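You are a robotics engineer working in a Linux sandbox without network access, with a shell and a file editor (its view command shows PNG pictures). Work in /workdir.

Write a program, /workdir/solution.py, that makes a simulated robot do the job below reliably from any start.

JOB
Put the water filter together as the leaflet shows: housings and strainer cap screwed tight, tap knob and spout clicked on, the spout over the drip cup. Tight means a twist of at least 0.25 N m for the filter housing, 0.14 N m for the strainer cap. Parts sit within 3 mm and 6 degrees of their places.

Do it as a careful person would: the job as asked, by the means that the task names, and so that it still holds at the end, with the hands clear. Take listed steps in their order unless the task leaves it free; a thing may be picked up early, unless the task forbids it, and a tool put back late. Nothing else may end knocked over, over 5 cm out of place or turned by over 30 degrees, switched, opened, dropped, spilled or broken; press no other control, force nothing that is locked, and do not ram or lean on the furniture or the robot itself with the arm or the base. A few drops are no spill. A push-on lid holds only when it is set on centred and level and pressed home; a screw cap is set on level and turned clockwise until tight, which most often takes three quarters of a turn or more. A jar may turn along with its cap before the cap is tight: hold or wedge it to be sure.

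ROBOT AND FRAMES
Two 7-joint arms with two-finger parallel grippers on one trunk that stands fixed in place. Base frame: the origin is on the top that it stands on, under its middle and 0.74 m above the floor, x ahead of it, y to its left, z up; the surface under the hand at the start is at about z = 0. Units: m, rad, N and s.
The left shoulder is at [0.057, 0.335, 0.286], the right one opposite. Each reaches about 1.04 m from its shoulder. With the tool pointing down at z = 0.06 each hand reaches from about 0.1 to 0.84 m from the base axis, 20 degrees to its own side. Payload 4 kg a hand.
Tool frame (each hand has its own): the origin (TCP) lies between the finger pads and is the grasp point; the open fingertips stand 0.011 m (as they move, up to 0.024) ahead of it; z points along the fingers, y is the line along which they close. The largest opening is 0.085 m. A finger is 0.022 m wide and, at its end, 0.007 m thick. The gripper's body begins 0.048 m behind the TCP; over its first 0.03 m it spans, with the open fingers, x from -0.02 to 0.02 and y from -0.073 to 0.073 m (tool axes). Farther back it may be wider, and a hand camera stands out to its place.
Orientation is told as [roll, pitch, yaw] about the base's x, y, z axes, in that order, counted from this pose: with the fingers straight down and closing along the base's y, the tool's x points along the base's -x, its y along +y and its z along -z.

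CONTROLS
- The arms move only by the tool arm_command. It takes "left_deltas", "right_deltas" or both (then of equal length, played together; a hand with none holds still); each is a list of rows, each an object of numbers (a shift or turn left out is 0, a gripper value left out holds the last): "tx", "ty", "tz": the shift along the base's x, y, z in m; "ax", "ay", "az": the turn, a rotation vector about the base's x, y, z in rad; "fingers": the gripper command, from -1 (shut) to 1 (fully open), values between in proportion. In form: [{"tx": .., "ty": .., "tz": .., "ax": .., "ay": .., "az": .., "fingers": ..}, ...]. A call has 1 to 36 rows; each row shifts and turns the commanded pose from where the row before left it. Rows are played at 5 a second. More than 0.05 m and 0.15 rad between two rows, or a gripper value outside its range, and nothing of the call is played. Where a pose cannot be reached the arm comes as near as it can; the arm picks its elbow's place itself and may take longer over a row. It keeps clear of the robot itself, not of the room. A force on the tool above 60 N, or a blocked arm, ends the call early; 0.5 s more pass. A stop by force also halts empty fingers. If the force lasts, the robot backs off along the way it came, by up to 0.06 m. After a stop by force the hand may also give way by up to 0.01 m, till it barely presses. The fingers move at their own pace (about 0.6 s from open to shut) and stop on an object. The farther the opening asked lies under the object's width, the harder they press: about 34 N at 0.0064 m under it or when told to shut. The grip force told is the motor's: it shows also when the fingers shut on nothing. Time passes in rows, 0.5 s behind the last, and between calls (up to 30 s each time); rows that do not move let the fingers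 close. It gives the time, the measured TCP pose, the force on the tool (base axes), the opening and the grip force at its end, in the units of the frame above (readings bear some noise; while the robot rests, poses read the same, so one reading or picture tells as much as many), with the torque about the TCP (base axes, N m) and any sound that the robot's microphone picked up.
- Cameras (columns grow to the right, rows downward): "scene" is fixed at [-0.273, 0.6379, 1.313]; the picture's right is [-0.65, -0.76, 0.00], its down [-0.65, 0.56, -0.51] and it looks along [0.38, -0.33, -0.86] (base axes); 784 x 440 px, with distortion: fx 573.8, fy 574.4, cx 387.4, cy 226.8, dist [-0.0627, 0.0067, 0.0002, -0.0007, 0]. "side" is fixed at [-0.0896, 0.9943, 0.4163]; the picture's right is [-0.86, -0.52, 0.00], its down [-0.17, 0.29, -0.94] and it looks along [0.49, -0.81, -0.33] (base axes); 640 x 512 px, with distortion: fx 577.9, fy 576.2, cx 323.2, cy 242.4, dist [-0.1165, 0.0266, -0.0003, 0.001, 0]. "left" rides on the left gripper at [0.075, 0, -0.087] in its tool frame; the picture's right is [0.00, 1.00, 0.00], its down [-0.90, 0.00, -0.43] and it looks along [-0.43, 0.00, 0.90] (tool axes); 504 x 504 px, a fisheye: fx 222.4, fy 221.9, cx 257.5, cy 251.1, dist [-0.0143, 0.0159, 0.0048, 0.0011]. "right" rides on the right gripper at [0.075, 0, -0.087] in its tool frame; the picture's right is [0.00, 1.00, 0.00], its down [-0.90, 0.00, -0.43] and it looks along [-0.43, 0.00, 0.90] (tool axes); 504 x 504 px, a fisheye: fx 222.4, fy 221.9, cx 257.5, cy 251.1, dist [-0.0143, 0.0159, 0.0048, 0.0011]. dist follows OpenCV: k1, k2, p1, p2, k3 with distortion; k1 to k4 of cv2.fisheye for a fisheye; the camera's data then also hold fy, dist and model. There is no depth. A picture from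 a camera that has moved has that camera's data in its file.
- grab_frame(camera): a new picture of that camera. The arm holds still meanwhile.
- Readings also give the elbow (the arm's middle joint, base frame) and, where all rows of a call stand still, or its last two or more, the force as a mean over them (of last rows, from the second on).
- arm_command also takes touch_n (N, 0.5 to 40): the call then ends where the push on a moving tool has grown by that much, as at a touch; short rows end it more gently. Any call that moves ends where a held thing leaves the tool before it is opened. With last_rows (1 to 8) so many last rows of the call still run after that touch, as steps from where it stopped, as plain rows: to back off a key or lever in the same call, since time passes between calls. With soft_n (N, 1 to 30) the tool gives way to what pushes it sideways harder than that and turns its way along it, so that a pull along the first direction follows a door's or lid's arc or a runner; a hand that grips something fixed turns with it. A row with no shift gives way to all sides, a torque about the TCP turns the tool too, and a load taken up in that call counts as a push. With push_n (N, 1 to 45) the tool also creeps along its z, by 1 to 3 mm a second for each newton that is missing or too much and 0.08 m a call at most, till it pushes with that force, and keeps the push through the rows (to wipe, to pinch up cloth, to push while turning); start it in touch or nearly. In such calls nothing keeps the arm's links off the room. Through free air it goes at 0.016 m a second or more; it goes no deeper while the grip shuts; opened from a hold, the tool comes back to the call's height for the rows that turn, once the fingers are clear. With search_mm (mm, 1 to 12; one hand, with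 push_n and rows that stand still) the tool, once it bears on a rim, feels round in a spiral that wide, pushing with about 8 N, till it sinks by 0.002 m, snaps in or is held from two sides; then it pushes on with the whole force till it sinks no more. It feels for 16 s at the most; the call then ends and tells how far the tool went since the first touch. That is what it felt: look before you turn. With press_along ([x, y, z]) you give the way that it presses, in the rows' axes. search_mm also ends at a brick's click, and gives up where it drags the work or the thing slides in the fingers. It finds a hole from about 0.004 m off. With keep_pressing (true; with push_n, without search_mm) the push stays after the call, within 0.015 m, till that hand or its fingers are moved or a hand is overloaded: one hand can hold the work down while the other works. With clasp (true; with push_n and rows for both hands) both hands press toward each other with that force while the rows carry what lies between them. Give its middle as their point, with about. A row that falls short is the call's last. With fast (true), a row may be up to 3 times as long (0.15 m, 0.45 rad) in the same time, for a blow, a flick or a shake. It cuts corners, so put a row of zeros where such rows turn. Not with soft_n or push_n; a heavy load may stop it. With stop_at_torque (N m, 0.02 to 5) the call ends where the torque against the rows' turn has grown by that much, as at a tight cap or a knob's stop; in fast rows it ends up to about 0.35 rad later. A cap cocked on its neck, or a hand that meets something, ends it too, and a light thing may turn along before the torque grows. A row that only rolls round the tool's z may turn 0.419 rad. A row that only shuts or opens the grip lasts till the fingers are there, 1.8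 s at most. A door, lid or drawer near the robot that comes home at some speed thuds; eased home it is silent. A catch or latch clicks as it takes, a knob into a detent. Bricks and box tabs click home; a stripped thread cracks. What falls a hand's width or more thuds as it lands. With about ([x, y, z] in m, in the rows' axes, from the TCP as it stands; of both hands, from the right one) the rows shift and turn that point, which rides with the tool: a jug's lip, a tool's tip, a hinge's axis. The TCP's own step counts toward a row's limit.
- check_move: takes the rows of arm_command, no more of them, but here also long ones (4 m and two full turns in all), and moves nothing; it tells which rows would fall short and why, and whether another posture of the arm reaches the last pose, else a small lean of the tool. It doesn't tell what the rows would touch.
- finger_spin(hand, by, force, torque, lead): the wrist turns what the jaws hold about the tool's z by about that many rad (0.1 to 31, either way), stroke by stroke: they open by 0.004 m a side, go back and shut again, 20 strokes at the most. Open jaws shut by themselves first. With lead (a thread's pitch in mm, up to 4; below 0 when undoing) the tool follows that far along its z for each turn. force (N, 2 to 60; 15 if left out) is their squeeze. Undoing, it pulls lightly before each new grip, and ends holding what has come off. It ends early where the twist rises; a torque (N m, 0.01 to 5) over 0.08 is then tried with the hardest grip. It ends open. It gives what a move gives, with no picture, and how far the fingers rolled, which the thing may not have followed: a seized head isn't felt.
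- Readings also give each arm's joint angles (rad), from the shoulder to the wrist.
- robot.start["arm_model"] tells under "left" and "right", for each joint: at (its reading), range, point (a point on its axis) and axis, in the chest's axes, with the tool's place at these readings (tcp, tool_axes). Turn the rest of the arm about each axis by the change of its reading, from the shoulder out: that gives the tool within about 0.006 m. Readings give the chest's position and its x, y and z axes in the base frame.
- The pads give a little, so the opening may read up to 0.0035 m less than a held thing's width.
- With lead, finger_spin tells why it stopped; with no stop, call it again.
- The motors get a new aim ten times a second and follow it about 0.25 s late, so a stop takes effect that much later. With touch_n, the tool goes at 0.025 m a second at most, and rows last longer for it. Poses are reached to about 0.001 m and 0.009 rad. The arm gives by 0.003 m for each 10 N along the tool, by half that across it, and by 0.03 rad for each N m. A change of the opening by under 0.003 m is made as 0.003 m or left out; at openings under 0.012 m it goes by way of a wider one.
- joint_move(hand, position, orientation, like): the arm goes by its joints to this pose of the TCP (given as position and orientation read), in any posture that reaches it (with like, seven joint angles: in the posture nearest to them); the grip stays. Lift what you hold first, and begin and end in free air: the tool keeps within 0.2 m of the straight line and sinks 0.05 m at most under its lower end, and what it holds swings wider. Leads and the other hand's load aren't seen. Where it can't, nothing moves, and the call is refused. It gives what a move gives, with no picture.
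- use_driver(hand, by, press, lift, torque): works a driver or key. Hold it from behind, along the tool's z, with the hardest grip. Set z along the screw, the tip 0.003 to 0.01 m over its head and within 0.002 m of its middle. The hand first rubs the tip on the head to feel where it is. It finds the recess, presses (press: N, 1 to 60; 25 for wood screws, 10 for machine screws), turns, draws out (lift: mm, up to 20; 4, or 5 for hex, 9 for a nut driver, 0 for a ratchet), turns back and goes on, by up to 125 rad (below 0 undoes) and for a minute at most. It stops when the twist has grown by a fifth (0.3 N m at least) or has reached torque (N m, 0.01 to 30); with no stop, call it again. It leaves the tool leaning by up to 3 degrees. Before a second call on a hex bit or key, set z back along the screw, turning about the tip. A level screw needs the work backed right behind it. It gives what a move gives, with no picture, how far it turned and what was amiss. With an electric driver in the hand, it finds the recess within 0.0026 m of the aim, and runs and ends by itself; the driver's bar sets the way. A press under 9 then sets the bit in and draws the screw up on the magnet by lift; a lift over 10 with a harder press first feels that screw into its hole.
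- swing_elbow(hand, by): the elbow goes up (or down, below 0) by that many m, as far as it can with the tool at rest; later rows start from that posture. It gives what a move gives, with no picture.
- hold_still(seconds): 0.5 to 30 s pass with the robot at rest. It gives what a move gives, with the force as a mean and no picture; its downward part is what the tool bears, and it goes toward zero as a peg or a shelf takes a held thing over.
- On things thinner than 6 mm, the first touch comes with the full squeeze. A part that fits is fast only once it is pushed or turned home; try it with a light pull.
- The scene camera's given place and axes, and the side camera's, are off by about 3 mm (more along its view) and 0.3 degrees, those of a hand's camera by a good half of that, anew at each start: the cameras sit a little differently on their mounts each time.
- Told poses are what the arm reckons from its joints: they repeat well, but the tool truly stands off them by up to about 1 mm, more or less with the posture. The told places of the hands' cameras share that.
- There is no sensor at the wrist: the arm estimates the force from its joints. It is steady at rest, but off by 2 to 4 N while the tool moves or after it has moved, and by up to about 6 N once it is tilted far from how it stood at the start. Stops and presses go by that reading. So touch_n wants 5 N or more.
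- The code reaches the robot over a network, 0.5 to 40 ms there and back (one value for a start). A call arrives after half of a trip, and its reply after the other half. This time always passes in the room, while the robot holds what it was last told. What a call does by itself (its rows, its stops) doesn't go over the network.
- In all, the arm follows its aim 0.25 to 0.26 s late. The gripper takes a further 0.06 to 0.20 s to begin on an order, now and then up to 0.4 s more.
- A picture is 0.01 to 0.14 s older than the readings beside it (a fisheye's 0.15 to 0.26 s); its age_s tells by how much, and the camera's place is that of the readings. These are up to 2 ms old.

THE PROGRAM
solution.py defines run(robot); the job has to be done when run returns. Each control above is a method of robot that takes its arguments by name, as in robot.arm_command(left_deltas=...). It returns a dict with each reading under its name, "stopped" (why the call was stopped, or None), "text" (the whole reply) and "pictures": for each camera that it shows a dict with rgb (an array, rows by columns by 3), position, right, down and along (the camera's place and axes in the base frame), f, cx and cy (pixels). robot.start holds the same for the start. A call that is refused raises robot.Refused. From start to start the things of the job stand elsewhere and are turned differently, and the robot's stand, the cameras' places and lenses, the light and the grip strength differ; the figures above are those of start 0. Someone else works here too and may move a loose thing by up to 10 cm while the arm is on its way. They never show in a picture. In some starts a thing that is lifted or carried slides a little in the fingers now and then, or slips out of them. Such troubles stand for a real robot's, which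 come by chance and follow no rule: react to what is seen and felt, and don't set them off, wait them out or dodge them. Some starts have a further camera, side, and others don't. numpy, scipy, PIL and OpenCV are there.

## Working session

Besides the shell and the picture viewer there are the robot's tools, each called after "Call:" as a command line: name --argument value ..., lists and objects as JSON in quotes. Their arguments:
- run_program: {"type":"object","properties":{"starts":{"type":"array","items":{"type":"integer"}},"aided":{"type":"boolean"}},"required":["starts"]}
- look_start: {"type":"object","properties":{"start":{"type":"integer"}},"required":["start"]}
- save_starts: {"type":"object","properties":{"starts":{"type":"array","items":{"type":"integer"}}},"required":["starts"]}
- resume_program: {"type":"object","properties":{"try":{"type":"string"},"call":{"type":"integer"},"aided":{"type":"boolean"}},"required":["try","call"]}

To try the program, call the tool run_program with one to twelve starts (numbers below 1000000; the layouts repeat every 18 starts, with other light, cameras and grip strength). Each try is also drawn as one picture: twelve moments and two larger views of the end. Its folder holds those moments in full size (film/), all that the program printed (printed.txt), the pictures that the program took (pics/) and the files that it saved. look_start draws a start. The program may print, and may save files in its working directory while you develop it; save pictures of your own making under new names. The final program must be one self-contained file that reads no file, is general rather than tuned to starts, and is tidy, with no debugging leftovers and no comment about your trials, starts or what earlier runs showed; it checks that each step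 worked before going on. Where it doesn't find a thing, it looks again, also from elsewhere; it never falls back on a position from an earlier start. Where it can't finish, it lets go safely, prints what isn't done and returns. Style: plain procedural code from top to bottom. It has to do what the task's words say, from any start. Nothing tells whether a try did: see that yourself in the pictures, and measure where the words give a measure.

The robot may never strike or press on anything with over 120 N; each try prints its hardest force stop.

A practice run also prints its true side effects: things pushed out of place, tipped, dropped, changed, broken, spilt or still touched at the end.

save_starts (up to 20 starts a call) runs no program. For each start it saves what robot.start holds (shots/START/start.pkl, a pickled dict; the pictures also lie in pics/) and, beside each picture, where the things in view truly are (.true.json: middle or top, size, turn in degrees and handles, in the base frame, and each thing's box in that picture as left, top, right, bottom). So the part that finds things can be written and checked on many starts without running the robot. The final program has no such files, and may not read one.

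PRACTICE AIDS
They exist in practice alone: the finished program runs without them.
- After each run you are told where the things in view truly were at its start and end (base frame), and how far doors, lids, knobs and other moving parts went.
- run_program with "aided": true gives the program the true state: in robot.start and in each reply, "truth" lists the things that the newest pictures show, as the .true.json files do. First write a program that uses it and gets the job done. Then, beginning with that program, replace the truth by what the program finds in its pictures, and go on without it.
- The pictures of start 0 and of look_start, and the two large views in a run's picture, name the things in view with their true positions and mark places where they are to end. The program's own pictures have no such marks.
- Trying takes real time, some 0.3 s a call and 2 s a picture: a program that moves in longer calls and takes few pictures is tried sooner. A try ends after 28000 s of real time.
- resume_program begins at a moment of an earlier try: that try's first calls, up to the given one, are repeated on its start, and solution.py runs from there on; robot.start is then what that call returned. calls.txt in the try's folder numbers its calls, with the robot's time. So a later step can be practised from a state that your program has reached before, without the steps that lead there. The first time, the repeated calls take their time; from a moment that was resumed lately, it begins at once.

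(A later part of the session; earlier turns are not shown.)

View /workdir/dev/scene0.png

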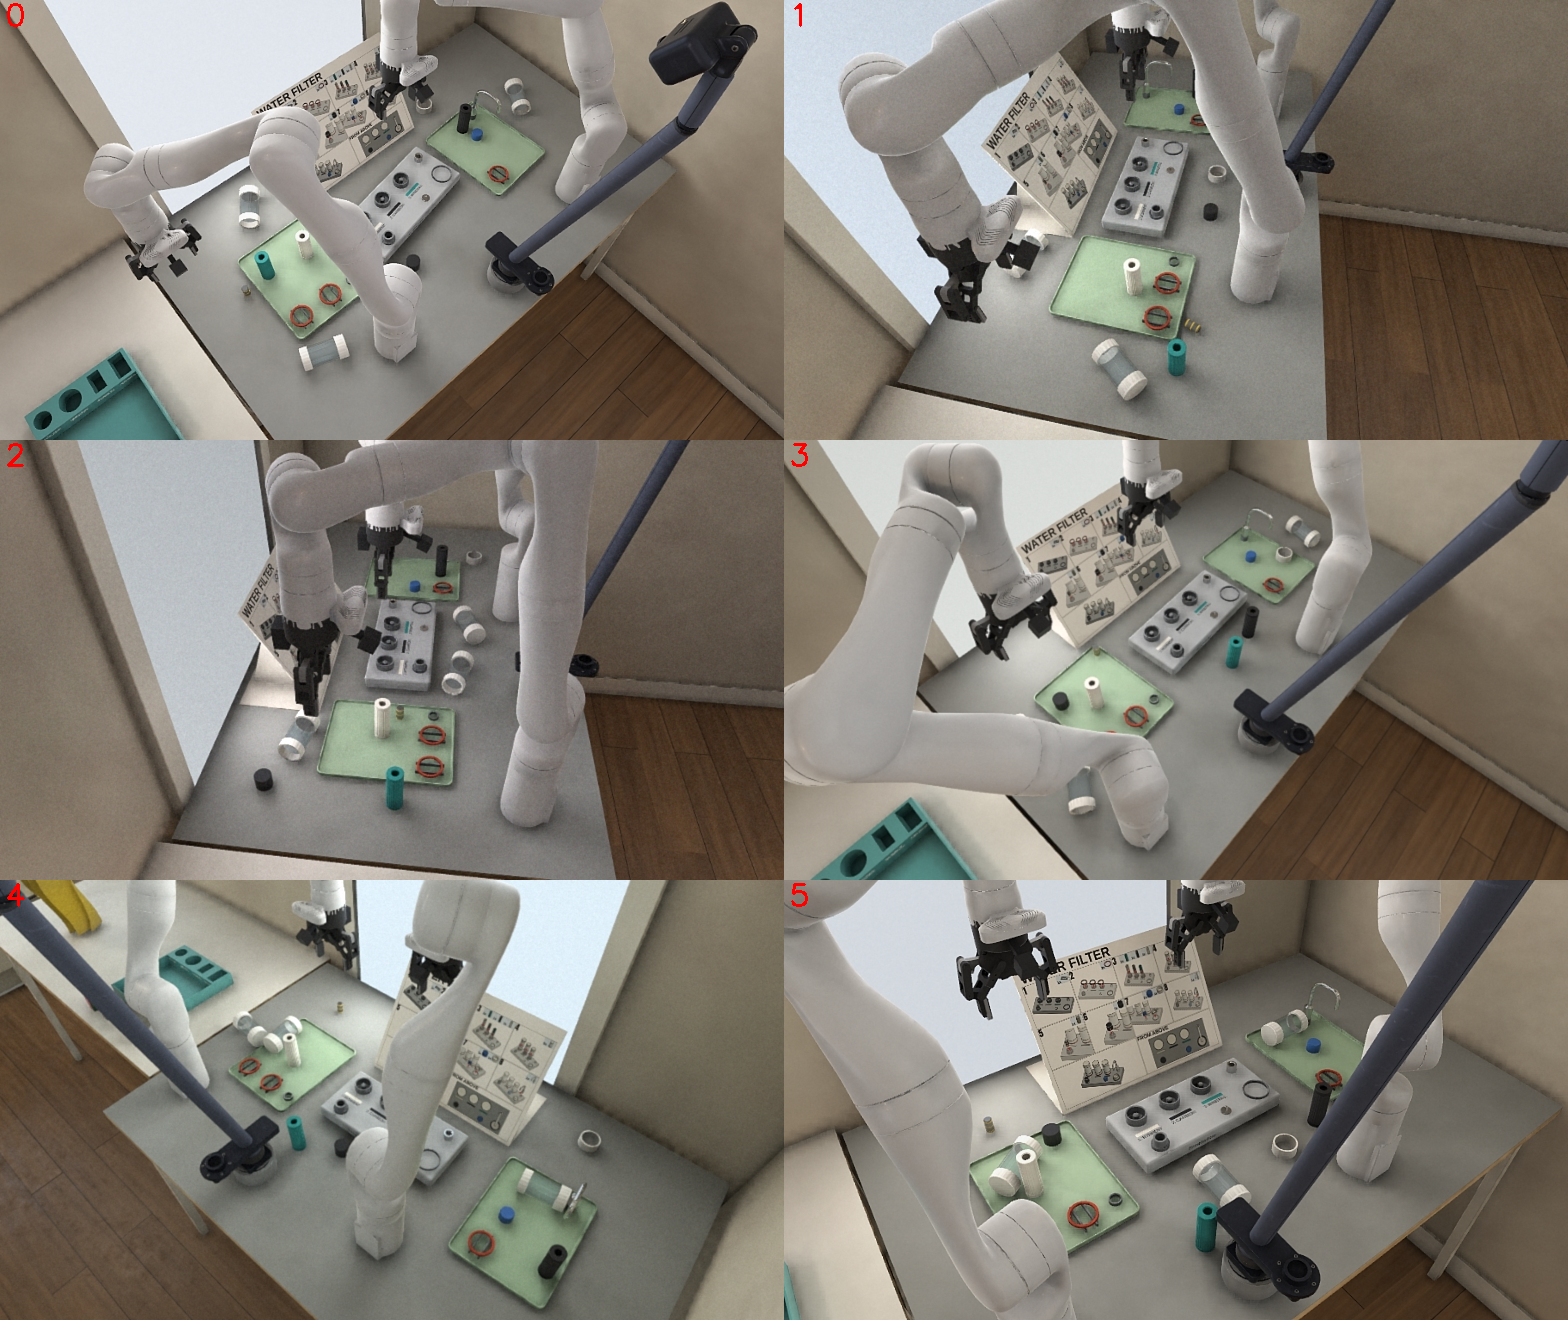

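View /workdir/dev/scene1.png

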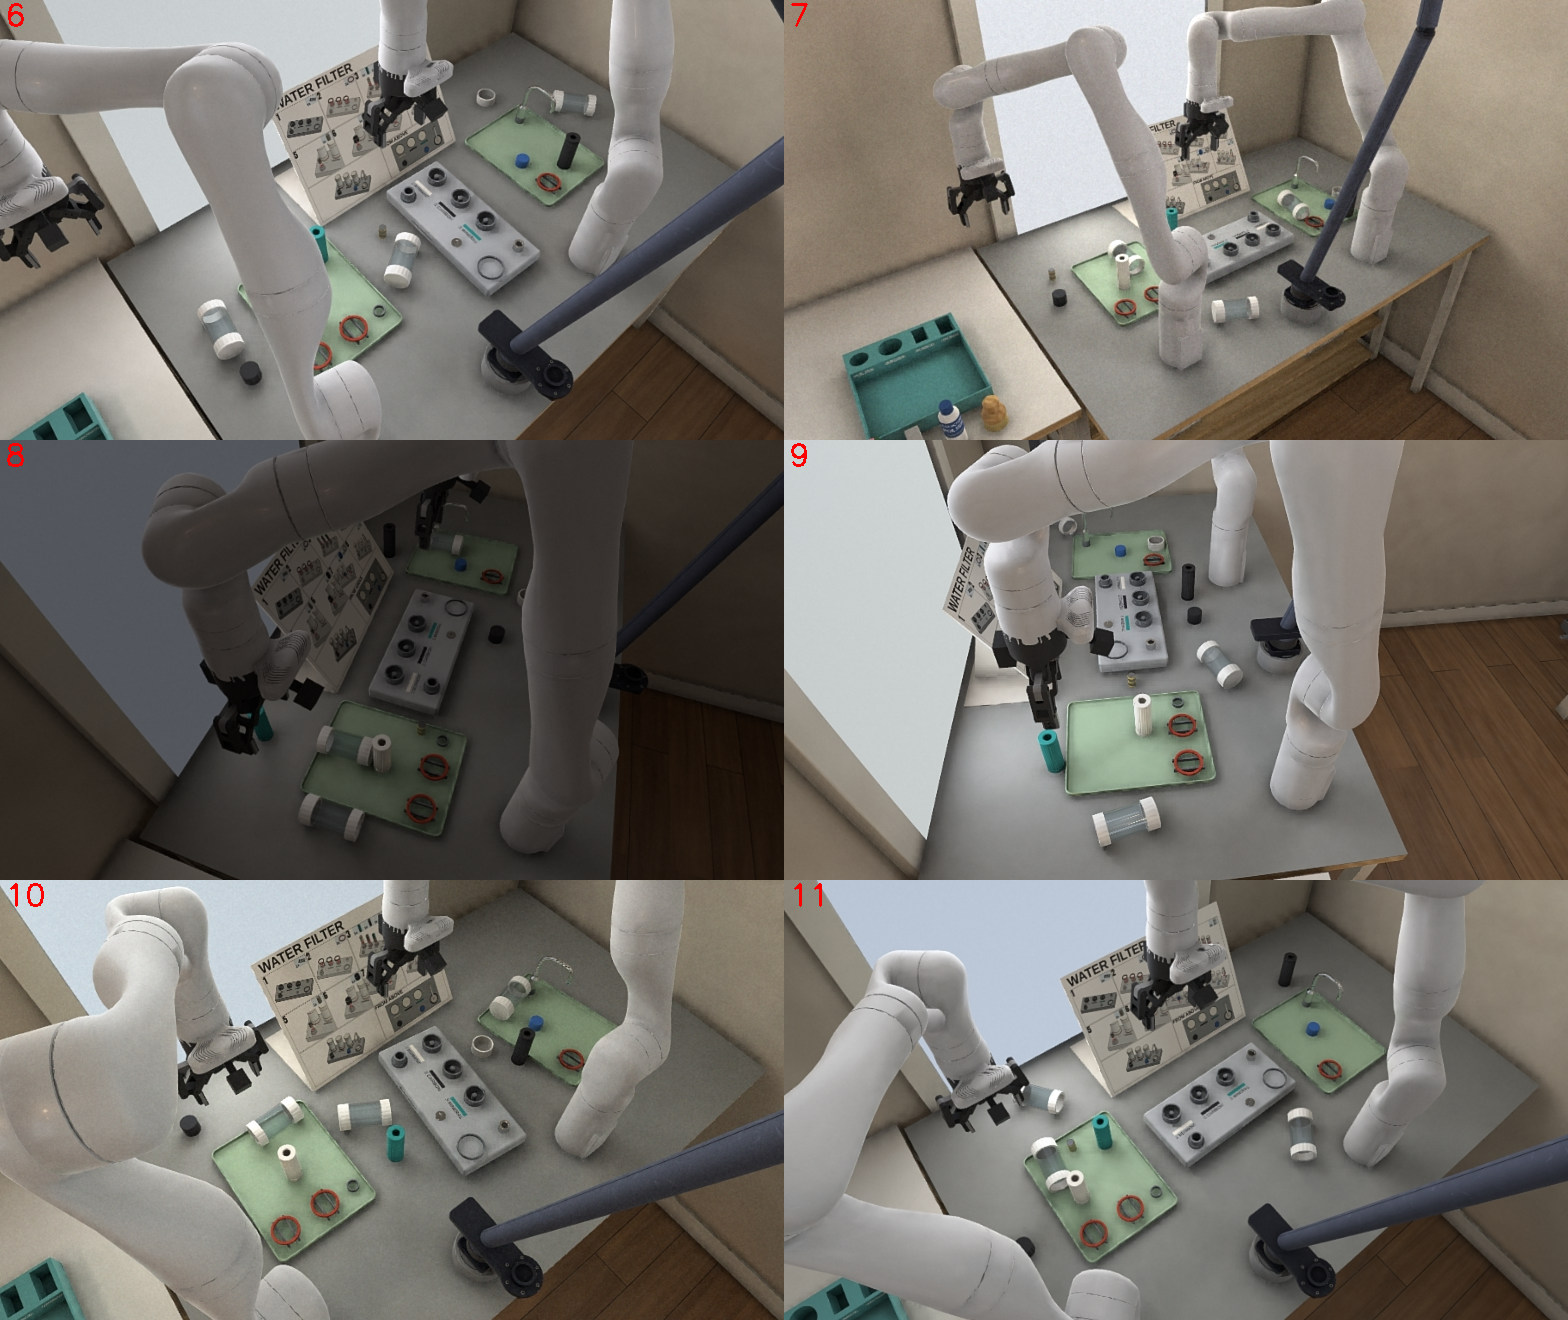

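View /workdir/dev/scene2.png

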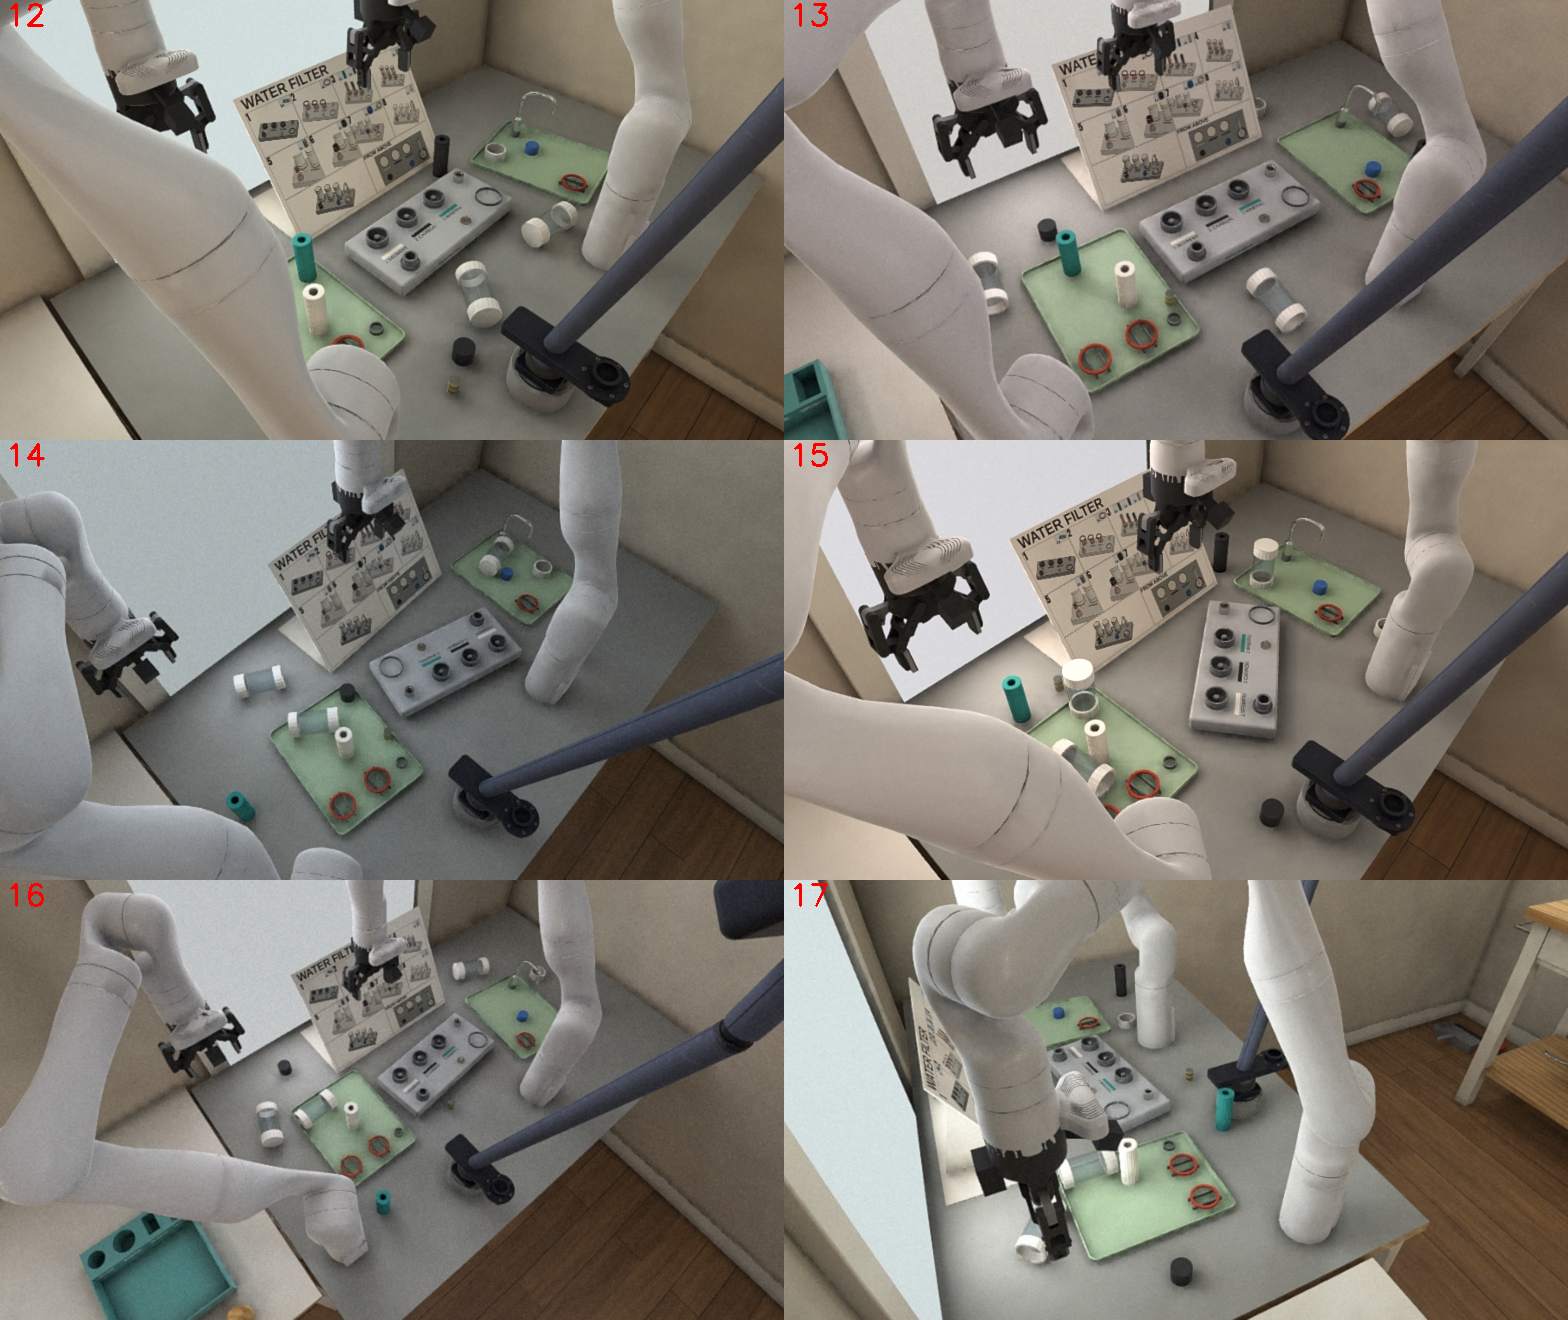

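```bash
cd /workdir; cat > dev/lib0.py <<'E'
import numpy as np, cv2, pickle, time
from scipy.spatial.transform import Rotation as Rot
R0=np.diag([-1.,1.,-1.])
def rpy2R(o): return Rot.from_euler('xyz',o).as_matrix()@R0
def R2rpy(R): return Rot.from_matrix(R@R0.T).as_euler('xyz')
def rv(v): return Rot.from_rotvec(v).as_matrix()
def down(yaw=0,pitch=0): return rv([0,0,yaw])@rv([0,pitch,0])@R0
class S: pass
def init(robot):
    S.robot=robot; S.last=robot.start
def pose(h):
    return np.array(S.last[h+'_position']), rpy2R(S.last[h+'_orientation'])
def rows_to(p0,R0_,p,R,step=.045,ang=.14,n=None,fingers=None):
    d=np.array(p)-p0; w=Rot.from_matrix(R@R0_.T).as_rotvec()
    n=n or max(1,int(np.ceil(max(np.linalg.norm(d)/step,np.linalg.norm(w)/ang))))
    r=dict(tx=d[0]/n,ty=d[1]/n,tz=d[2]/n,ax=w[0]/n,ay=w[1]/n,az=w[2]/n)
    r={k:float(v) for k,v in r.items()}
    if fingers is not None: r['fingers']=fingers
    return [dict(r) for _ in range(n)]
def cmd(h,rows,**k):
    for i in range(0,len(rows),36):
        r=S.robot.arm_command(**{h+'_deltas':rows[i:i+36]},**k); S.last=r
        if r['stopped']: print('STOP',r['stopped']); break
    return r
def move(h,p,R=None,step=.045,fingers=None,**k):
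    p0,Ra=pose(h)
    if R is None: R=Ra
    return cmd(h,rows_to(p0,Ra,p,R,step=step,fingers=fingers),**k)
def grip(h,w):
    return cmd(h,[dict(fingers=float(np.clip(w/.085*2-1,-1,1)))])
def grab(c):
    r=S.robot.grab_frame(camera=c); return r['pictures'][c]
E
cat > dev/mk.sh <<'E'
#!/bin/bash
cat /workdir/dev/lib0.py "$1" > /workdir/solution.py
E
chmod +x dev/mk.sh
cat > dev/e1.py <<'E'
def run(robot):
    init(robot)
    t=time.time()
    R=down(0,-0.75)
    r=move('right',[.40,.06,.26],R)
    print(r['text']); print(r.keys(), r['pictures'].keys(),time.time()-t)
    t=time.time();r=robot.grab_frame(camera='right'); print(r['text'],r.keys(),time.time()-t)
    for z,x in [(.21,.545),(.13,.50),(.06,.46)]:
        for y in [.21,.11,.01,-.09]:
            move('right',[x,y,z+.02],R)
            grab('right')
    move('right',[.35,.06,.2],down())
    for y in [.16,.06,-.04]:
        move('right',[.37,y,.11],down()); grab('right')
    move('right',[.35,.06,.25],down())
E
dev/mk.sh dev/e1.py
```

```text
(no output)
```

Call:
run_program --starts '[0]' --aided true

```text
start 0: the program ran to its end; ended at 31 s after 34 calls; force stops 0; side effects: none; picture: runs/002_start0/film.png
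truly, at the start (base frame, m): water filter base middle [0.334, 0.061, 0.029], turned -79.0 degrees; sealing ring middle [0.25, 0.46, 0.015], turned -90.0 degrees; sediment cartridge middle [0.382, 0.346, 0.052], turned -55.0 degrees; sealing ring middle [0.25, 0.372, 0.015], turned -90.0 degrees; carbon cartridge middle [0.413, -0.25, 0.052], turned 2.0 degrees; sealing ring middle [0.228, -0.208, 0.015], turned -85.0 degrees; mineral cartridge middle [0.4, 0.455, 0.052], turned -56.0 degrees; mesh strainer middle [0.392, 0.526, 0.016], turned -93.0 degrees; drip cup middle [0.55, -0.222, 0.012], turned 90.0 degrees; filter housing middle [0.586, 0.382, 0.027], turned -34.0 degrees; filter housing middle [0.138, 0.477, 0.027], turned -111.0 degrees; filter housing middle [0.383, -0.453, 0.027], turned -33.0 degrees; strainer cap middle [0.179, 0.16, 0.015], turned 72.0 degrees; spout middle [0.389, -0.31, 0.071], turned -85.0 degrees; tap knob middle [0.366, -0.262, 0.015], turned 9.0 degrees; water filter leaflet middle [0.603, 0.064, 0.133], turned -89.0 degrees
truly, at the end (base frame, m): water filter base middle [0.334, 0.061, 0.029], turned -79.0 degrees; sealing ring middle [0.25, 0.46, 0.015], turned -90.0 degrees; sediment cartridge middle [0.382, 0.346, 0.052], turned -55.0 degrees; sealing ring middle [0.25, 0.372, 0.015], turned -90.0 degrees; carbon cartridge middle [0.413, -0.25, 0.052], turned 2.0 degrees; sealing ring middle [0.228, -0.208, 0.015], turned -85.0 degrees; mineral cartridge middle [0.4, 0.455, 0.052], turned -56.0 degrees; mesh strainer middle [0.392, 0.526, 0.016], turned -93.0 degrees; drip cup middle [0.55, -0.222, 0.012], turned 90.0 degrees; filter housing middle [0.586, 0.382, 0.027], turned -34.0 degrees; filter housing middle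 [0.138, 0.477, 0.027], turned -111.0 degrees; filter housing middle [0.383, -0.453, 0.027], turned -33.0 degrees; strainer cap middle [0.179, 0.16, 0.015], turned 72.0 degrees; spout middle [0.389, -0.31, 0.071], turned -85.0 degrees; tap knob middle [0.366, -0.262, 0.015], turned 9.0 degrees; water filter leaflet middle [0.603, 0.064, 0.133], turned -89.0 degrees
time: 1.8
left_position: [0.416, 0.6271, 0.2649]
left_orientation: [0.0, 0.0, 0.002]
left_ft_force: [0.1, -0.3, 0.0]
left_torque: [0.05, -0.02, 0.01]
left_gripper_width: 0.0853
left_gripper_force: 0.0
left_joint angles: [-0.517, 0.405, 0.271, 1.492, -0.112, 1.258, -2.344]
left_elbow: [0.2029, 0.4179, 0.6722]
right_position: [0.4006, 0.0596, 0.2603]
right_orientation: [0.002, -0.75, 0.0]
right_ft_force: [-2.7, 1.9, -1.7]
right_torque: [-0.16, -0.34, -0.43]
right_gripper_width: 0.0853
right_gripper_force: 0.1
right_joint angles: [1.562, 0.4, 0.429, 1.84, 0.784, 0.784, 1.426]
right_elbow: [0.0671, -0.164, 0.6721]
right joints allow a turn about the tool's z of: [4.014, -1.745]
chest position: [0.0001, 0.0, 0.2857]
chest axes: [[1.0, 0.0, 0.0], [0.0, 1.0, 0.0], [0.0, 0.0, 1.0]]
dict_keys(['stopped', 'text', 'time', 'left_position', 'left_orientation', 'left_ft_force', 'left_torque', 'left_gripper_width', 'left_gripper_force', 'left_joint angles', 'left_elbow', 'right_position', 'right_orientation', 'right_ft_force', 'right_torque', 'right_gripper_width', 'right_gripper_force', 'right_joint angles', 'right_elbow', "right joints allow a turn about the tool's z of", 'chest position', 'chest axes', 'truth', 'pictures']) dict_keys([]) 1.4005768299102783
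taken dict_keys(['stopped', 'text', 'taken', 'truth', 'pictures']) 1.2026822566986084
```

```bash
cd /workdir; ls runs/002_start0 runs/002_start0/pics; head -5 runs/002_start0/calls.txt | cut -c1-300; cat > dev/ut.py <<'E'
import json,cv2,numpy as np,glob,os
def load(path):
    d=json.load(open(path.replace('.png','.json')))
    for k in('position','right','down','along','dist'): d[k]=np.array(d[k],float)
    d['rgb']=cv2.imread(path)[...,::-1].copy()
    return d
def project(c,P):
    P=np.asarray(P,float)-c['position']
    x,y,z=P@c['right'],P@c['down'],P@c['along']
    k=c['dist']
    if c['model']=='fisheye':
        r=np.hypot(x,y)+1e-12; t=np.arctan2(r,z); t2=t*t
        s=t*(1+t2*(k[0]+t2*(k[1]+t2*(k[2]+t2*k[3]))))/r
        u,v=x*s,y*s
    else:
        x,y=x/z,y/z; r2=x*x+y*y; s=1+r2*(k[0]+r2*(k[1]+r2*k[4]))
        u=x*s+2*k[2]*x*y+k[3]*(r2+2*x*x); v=y*s+k[2]*(r2+2*y*y)+2*k[3]*x*y
    return np.stack([c['f']*u+c['cx'],c['fy']*v+c['cy']],-1)
def plane(c,o,ex,ey,w,h,res):
    a=(np.arange(w)-(w-1)/2)*res; b=(np.arange(h)-(h-1)/2)*res
    P=np.array(o)+a[None,:,None]*np.array(ex)+b[:,None,None]*np.array(ey)
    uv=project(c,P).astype(np.float32)
    return cv2.remap(c['rgb'],uv[...,0],uv[...,1],cv2.INTER_CUBIC)
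def save(p,im): cv2.imwrite(p,np.ascontiguousarray(im[...,::-1]) if im.ndim==3 else im)
def grid(ims,n):
    ims=list(ims)
    while len(ims)%n: ims.append(np.zeros_like(ims[0]))
    return np.vstack([np.hstack(ims[i:i+n]) for i in range(0,len(ims),n)])
E
python3 -c "
import sys; sys.path.insert(0,'dev')
from ut import *
fs=sorted(glob.glob('runs/002_start0/pics/*right.png')); print(fs)
ims=[load(f)['rgb'] for f in fs]
save('dev/a.png',grid(ims[-16:-12],2))
"
```

```text
runs/002_start0:
calls.txt
film
film.png
pics
printed.txt
solution.py

runs/002_start0/pics:
000_left.json
000_left.png
000_right.json
000_right.png
000_scene.json
000_scene.png
000_side.json
000_side.png
002_right.json
002_right.png
004_right.json
004_right.png
007_right.json
007_right.png
009_right.json
009_right.png
011_right.json
011_right.png
014_right.json
014_right.png
016_right.json
016_right.png
018_right.json
018_right.png
020_right.json
020_right.png
023_right.json
023_right.png
025_right.json
025_right.png
027_right.json
027_right.png
029_right.json
029_right.png
033_right.json
033_right.png
035_right.json
035_right.png
037_right.json
037_right.png
1 1.8 s arm_command
2 1.8 s grab_frame
3 4.1 s arm_command
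4 4.1 s grab_frame
5 5.9 s arm_command
['runs/002_start0/pics/000_right.png', 'runs/002_start0/pics/002_right.png', 'runs/002_start0/pics/004_right.png', 'runs/002_start0/pics/007_right.png', 'runs/002_start0/pics/009_right.png', 'runs/002_start0/pics/011_right.png', 'runs/002_start0/pics/014_right.png', 'runs/002_start0/pics/016_right.png', 'runs/002_start0/pics/018_right.png', 'runs/002_start0/pics/020_right.png', 'runs/002_start0/pics/023_right.png', 'runs/002_start0/pics/025_right.png', 'runs/002_start0/pics/027_right.png', 'runs/002_start0/pics/029_right.png', 'runs/002_start0/pics/033_right.png', 'runs/002_start0/pics/035_right.png', 'runs/002_start0/pics/037_right.png']
```

View /workdir/dev/a.png

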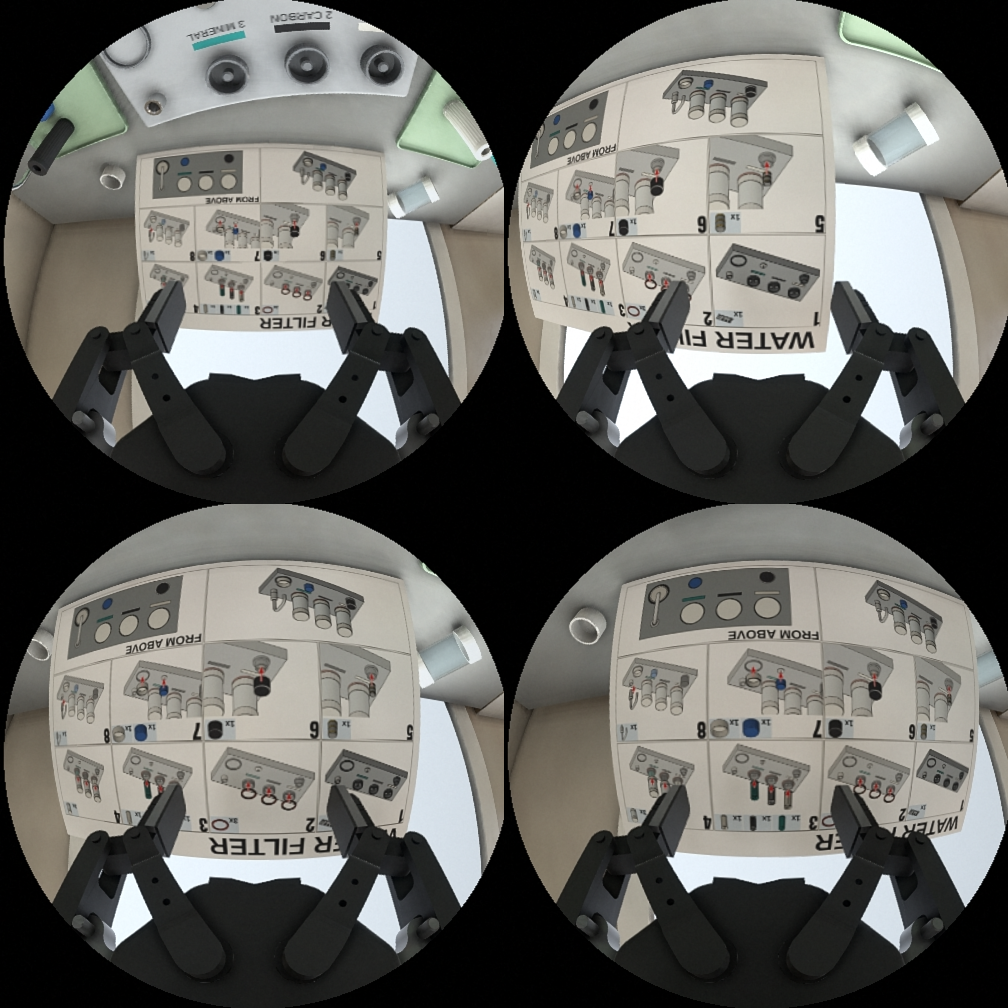

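```bash
cd /workdir; cat >> dev/ut.py <<'E'
def rays(c,uv):
    uv=np.asarray(uv,float).reshape(-1,2)
    K=np.array([[c['f'],0,c['cx']],[0,c['fy'],c['cy']],[0,0,1]])
    if c['model']=='fisheye':
        x=(uv[:,0]-c['cx'])/c['f']; y=(uv[:,1]-c['cy'])/c['fy']; rd=np.hypot(x,y)+1e-12; t=rd.copy(); k=c['dist']
        for _ in range(8):
            t2=t*t; t=rd/(1+t2*(k[0]+t2*(k[1]+t2*(k[2]+t2*k[3]))))
        d=np.stack([np.sin(t)*x/rd,np.sin(t)*y/rd,np.cos(t)],-1)
    else:
        n=cv2.undistortPoints(uv[:,None],K,c['dist'])[:,0]; d=np.c_[n,np.ones(len(n))]; d/=np.linalg.norm(d,axis=1)[:,None]
    return d@np.array([c['right'],c['down'],c['along']])
def tri(os_,ds):
    A=sum(np.eye(3)-np.outer(d,d) for d in ds); b=sum((np.eye(3)-np.outer(d,d))@o for o,d in zip(os_,ds))
    p=np.linalg.solve(A,b); return p,max(np.linalg.norm(np.cross(p-o,d)) for o,d in zip(os_,ds))
E
cat > dev/leaf.py <<'E'
import sys; sys.path.insert(0,'dev')
from ut import *
fs=sorted(glob.glob('runs/002_start0/pics/*right.png'))[2:14]
C=[load(f) for f in fs]
sift=cv2.SIFT_create(); K=[sift.detectAndCompute(cv2.cvtColor(c['rgb'],7),None) for c in C]
P=[]
for a,b in [(1,2),(5,6),(9,10),(0,1),(4,5)]:
    for m,n in cv2.BFMatcher().knnMatch(K[a][1],K[b][1],k=2):
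        if m.distance<.6*n.distance:
            p,e=tri([C[a]['position'],C[b]['position']],[rays(C[a],K[a][0][m.queryIdx].pt)[0],rays(C[b],K[b][0][m.trainIdx].pt)[0]]) if np.hypot(*np.subtract(K[a][0][m.queryIdx].pt,K[b][0][m.trainIdx].pt))>10 else (0,1)
            if e<.001 and .45<p[0]<.75 and .01<p[2]<.27: P.append(p)
P=np.array(P)
for _ in range(4):
    m=P.mean(0); n=np.linalg.svd(P-m)[2][2]; r=(P-m)@n; P=P[abs(r)<2.5*r.std()]
print(len(P),m,n,r.std())
n*=np.sign(n[2]); ex=np.cross([0,0,1],n); ex/=np.linalg.norm(ex); ey=-np.cross(n,ex)
o=m+ey*((.133-m[2])/ey[2]); o=o+ex*((.064-o[1])/ex[1]); print(o,ex,ey)
W,H,res=1500,1120,.00029
acc=np.zeros((H,W,3)); ws=np.zeros((H,W))
a=(np.arange(W)-(W-1)/2)*res; b=(np.arange(H)-(H-1)/2)*res
Q=o+a[None,:,None]*ex+b[:,None,None]*ey
for c in C:
    uv=project(c,Q); d=np.linalg.norm(Q-c['position'],axis=-1)
    ok=((uv[...,1]<275)|((abs(uv[...,0]-257)<65)&(uv[...,1]<365)))&(np.hypot(uv[...,0]-257,uv[...,1]-251)<235)
    w=ok*(.1/d)**30+1e-30
    acc+=plane(c,o,ex,ey,W,H,res)*w[...,None]; ws+=w
im=np.clip(acc/ws[...,None]*1.3,0,255).astype(np.uint8); save('dev/leaf.png',im)
E
python3 dev/leaf.py
```

```text
366 [0.57336901 0.06869079 0.11096658] [-0.86654937 -0.02920652  0.49823605] 0.0025376809686833285
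[0.58619556 0.064      0.133     ] [ 0.03368527 -0.99943249  0.        ] [-0.49795329 -0.01678322 -0.86704143]
```

View /workdir/dev/leaf.png

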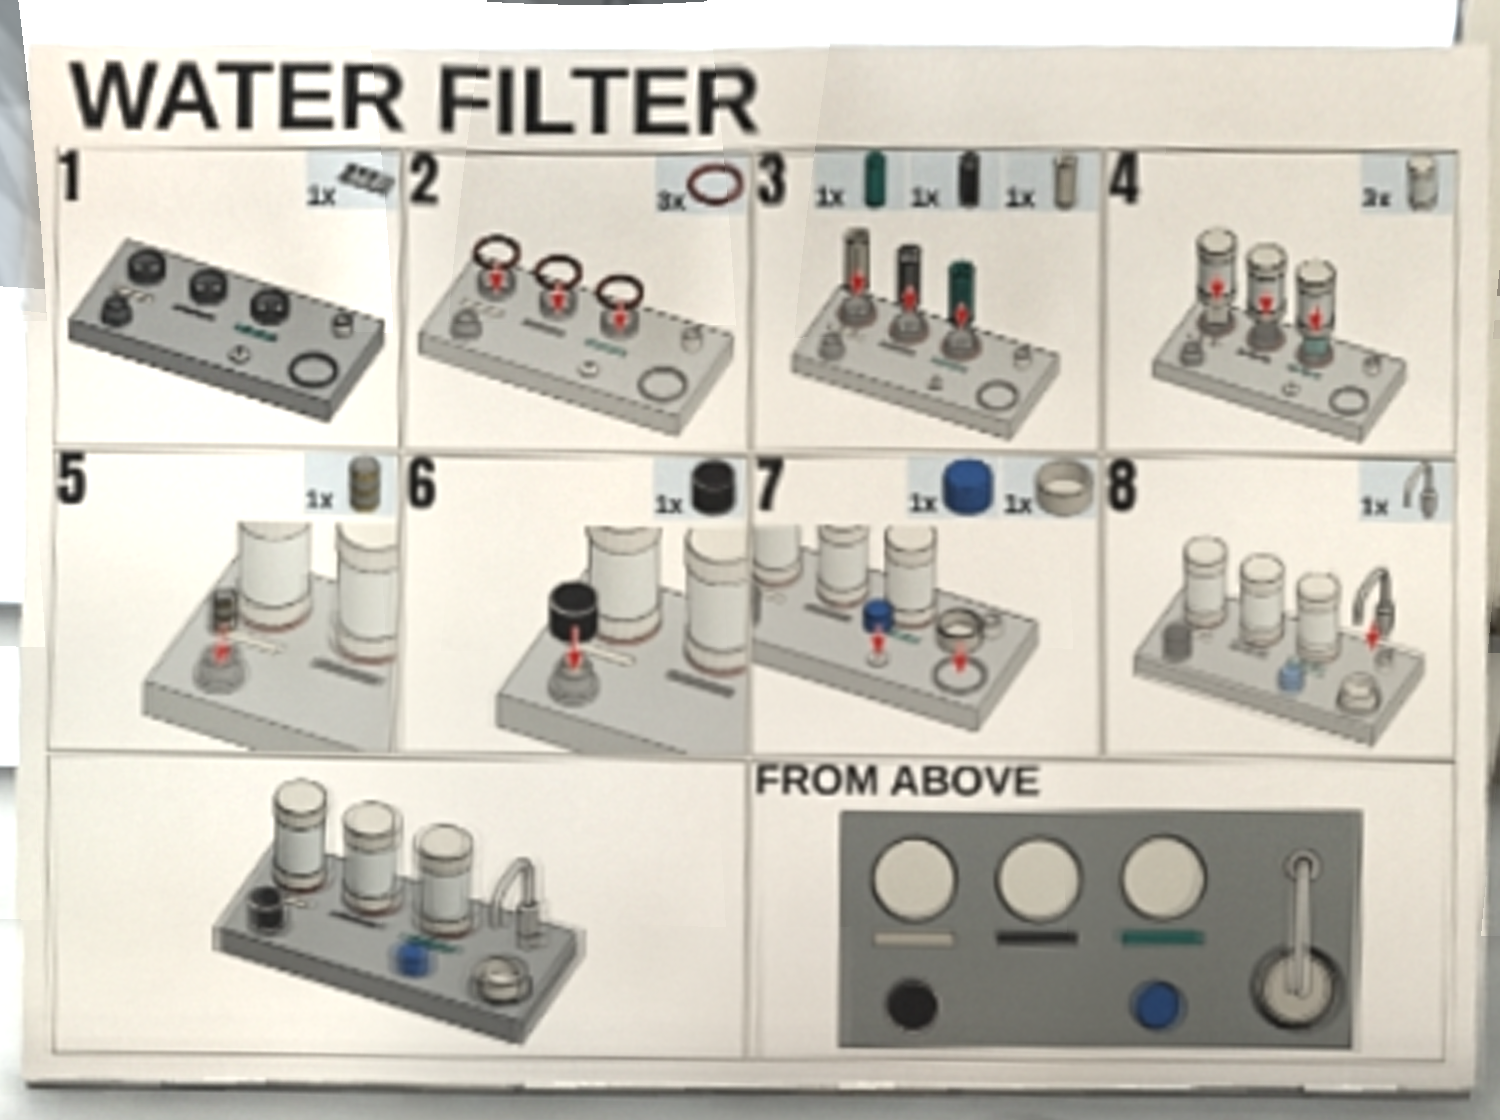

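```bash
cd /workdir; python3 -c "
import sys; sys.path.insert(0,'dev')
from ut import *
fs=sorted(glob.glob('runs/002_start0/pics/*right.png'))
ims=[cv2.resize(load(f)['rgb'][0:330,40:480],None,fx=1.8,fy=1.8,interpolation=cv2.INTER_CUBIC) for f in fs[-3:]]
c=load(fs[-2]); a=np.radians(-79); ex=np.array([np.cos(a),np.sin(a),0]); ey=np.array([np.sin(a),-np.cos(a),0])
ims.append(plane(c,[.334,.061,.03],ex,ey,ims[0].shape[1],ims[0].shape[0],.0005))
save('dev/a.png',grid(ims,2))
"
```

```text
(no output)
```

View /workdir/dev/a.png

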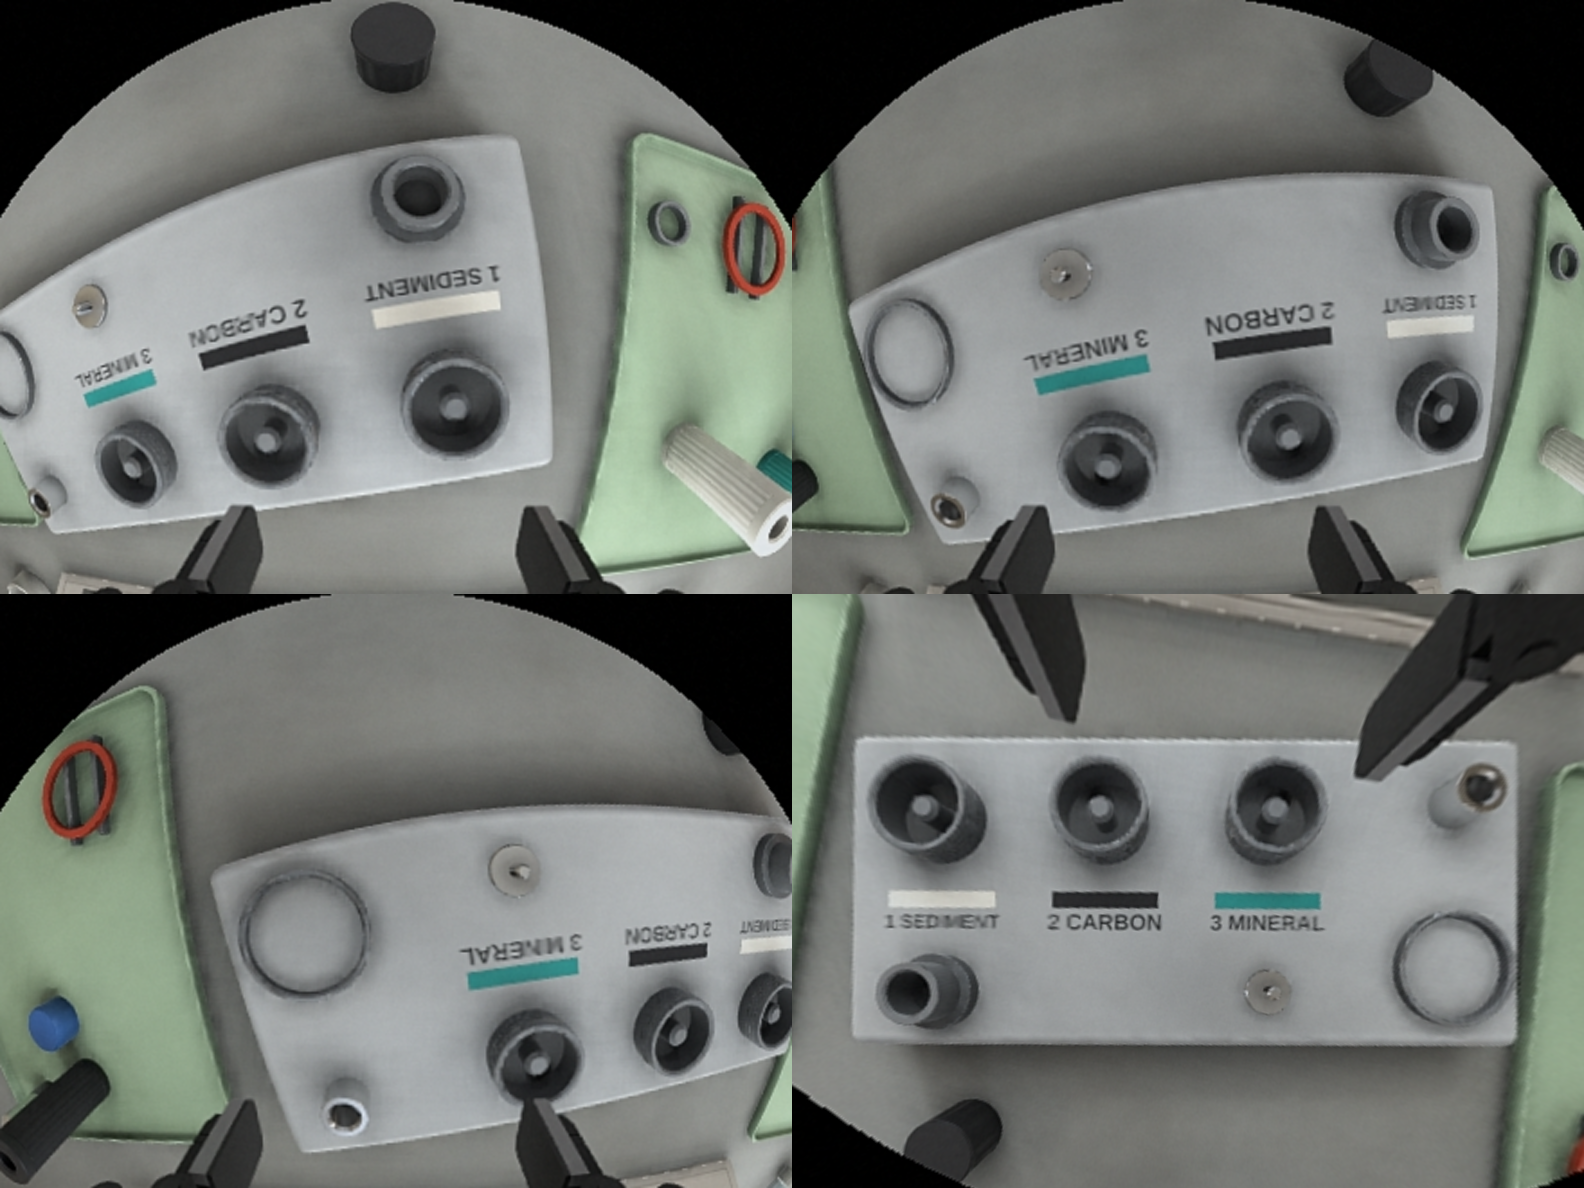

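```bash
cd /workdir; cat > dev/e2.py <<'E'
def run(robot):
    init(robot)
    out={}
    def shot(h,name):
        out.setdefault(name,[]).append(grab(h))
    h='right'
    # base from several yaws
    for p,y,pi in [([.36,.15,.10],0,0),([.33,-.04,.10],0,0),([.30,.10,.11],1.2,0),([.33,.0,.11],-1.2,0),([.36,.06,.2],0,0),([.34,.06,.2],1.5,0),([.34,.06,.2],-1.5,0),
                   ([.30,.16,.12],0,-.6),([.30,.06,.12],0,-.6),([.32,-.04,.12],0,-.6)]:
        move(h,p,down(y,pi)); shot(h,'base')
    move(h,[.33,-.1,.2],down())
    move(h,[.32,-.2,.2],down())
    move(h,[.36,-.26,.16],down());shot(h,'spout')
    move(h,[.30,-.33,.16],down(0,-.6));shot(h,'spout')
    move(h,[.30,-.33,.10],down(0,-.6));shot(h,'spout')
    move(h,[.30,-.23,.10],down(0,-.6));shot(h,'spout')
    move(h,[.26,-.21,.1],down());
    move(h,[.26,-.21,.045],down());shot(h,'ring')
    move(h,[.23,-.21,.045],down(1.5));shot(h,'ring')
    move(h,[.26,-.21,.2],down());
    move(h,[.55,-.23,.2],down());
    move(h,[.56,-.24,.06],down());shot(h,'cup')
    move(h,[.55,-.23,.2],down());
    move(h,[.42,-.45,.2],down());
    move(h,[.42,-.45,.09],down());shot(h,'housing')
    move(h,[.40,-.47,.09],down(-1.2));shot(h,'housing')
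    move(h,[.40,-.47,.25],down());
    h='left'
    move(h,[.41,.526,.2],down(1.57));
    move(h,[.392,.54,.13],down(-1.57));shot(h,'strainer')
    move(h,[.392,.54,.06],down(-1.57));shot(h,'strainer')
    move(h,[.392,.54,.2],down(0));
    move(h,[.43,.40,.14],down(0));shot(h,'cart')
    move(h,[.43,.40,.2],down(0));
    move(h,[.2,.16,.2],down(0));
    move(h,[.2,.16,.06],down(0));shot(h,'cap')
    move(h,[.2,.16,.2],down(0));
    move(h,[.17,.5,.2],down(-1));
    move(h,[.15,.5,.1],down(-1));shot(h,'housing')
    pickle.dump(out,open('e2.pkl','wb'))
E
dev/mk.sh dev/e2.py
```

```text
(no output)
```

Call:
run_program --starts '[0]' --aided true

```text
start 0: the program ran to its end; ended at 74 s after 62 calls; force stops 0; side effects: none; picture: runs/003_start0/film.png
truly, at the start (base frame, m): water filter base middle [0.334, 0.061, 0.029], turned -79.0 degrees; sealing ring middle [0.25, 0.46, 0.015], turned -90.0 degrees; sediment cartridge middle [0.382, 0.346, 0.052], turned -55.0 degrees; sealing ring middle [0.25, 0.372, 0.015], turned -90.0 degrees; carbon cartridge middle [0.413, -0.25, 0.052], turned 2.0 degrees; sealing ring middle [0.228, -0.208, 0.015], turned -85.0 degrees; mineral cartridge middle [0.4, 0.455, 0.052], turned -56.0 degrees; mesh strainer middle [0.392, 0.526, 0.016], turned -93.0 degrees; drip cup middle [0.55, -0.222, 0.012], turned 90.0 degrees; filter housing middle [0.586, 0.382, 0.027], turned -34.0 degrees; filter housing middle [0.138, 0.477, 0.027], turned -111.0 degrees; filter housing middle [0.383, -0.453, 0.027], turned -33.0 degrees; strainer cap middle [0.179, 0.16, 0.015], turned 72.0 degrees; spout middle [0.389, -0.31, 0.071], turned -85.0 degrees; tap knob middle [0.366, -0.262, 0.015], turned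 9.0 degrees; water filter leaflet middle [0.603, 0.064, 0.133], turned -89.0 degrees
truly, at the end (base frame, m): water filter base middle [0.334, 0.061, 0.029], turned -79.0 degrees; sealing ring middle [0.25, 0.46, 0.015], turned -90.0 degrees; sediment cartridge middle [0.382, 0.346, 0.052], turned -55.0 degrees; sealing ring middle [0.25, 0.372, 0.015], turned -90.0 degrees; carbon cartridge middle [0.413, -0.25, 0.052], turned 2.0 degrees; sealing ring middle [0.228, -0.208, 0.015], turned -85.0 degrees; mineral cartridge middle [0.4, 0.455, 0.052], turned -56.0 degrees; mesh strainer middle [0.392, 0.526, 0.016], turned -93.0 degrees; drip cup middle [0.55, -0.222, 0.012], turned 90.0 degrees; filter housing middle [0.586, 0.382, 0.027], turned -34.0 degrees; filter housing middle [0.138, 0.477, 0.027], turned -111.0 degrees; filter housing middle [0.383, -0.453, 0.027], turned -33.0 degrees; strainer cap middle [0.179, 0.16, 0.015], turned 72.0 degrees; spout middle [0.389, -0.31, 0.071], turned -85.0 degrees; tap knob middle [0.366, -0.262, 0.015], turned 9.0 degrees; spout tray middle [0.324, -0.255, 0.011], turned -85.0 degrees
STOP stopped in row 5 (right hand): the arm was blocked (upper arm on something outside); the commanded pose is now the measured one
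STOP stopped in row 2 (right hand): the arm was blocked (upper arm on something outside); the commanded pose is now the measured one
STOP stopped in row 2 (right hand): the arm was blocked (upper arm on something outside); the commanded pose is now the measured one
STOP stopped in row 2 (right hand): the arm was blocked (upper arm on something outside); the commanded pose is now the measured one
```

```bash
cd /workdir; ls . runs/*3_start0
```

```text
.:
dev
pics
runs
shots
solution.py
start0

runs/003_start0:
calls.txt
e2.pkl
film
film.png
pics
printed.txt
solution.py
```

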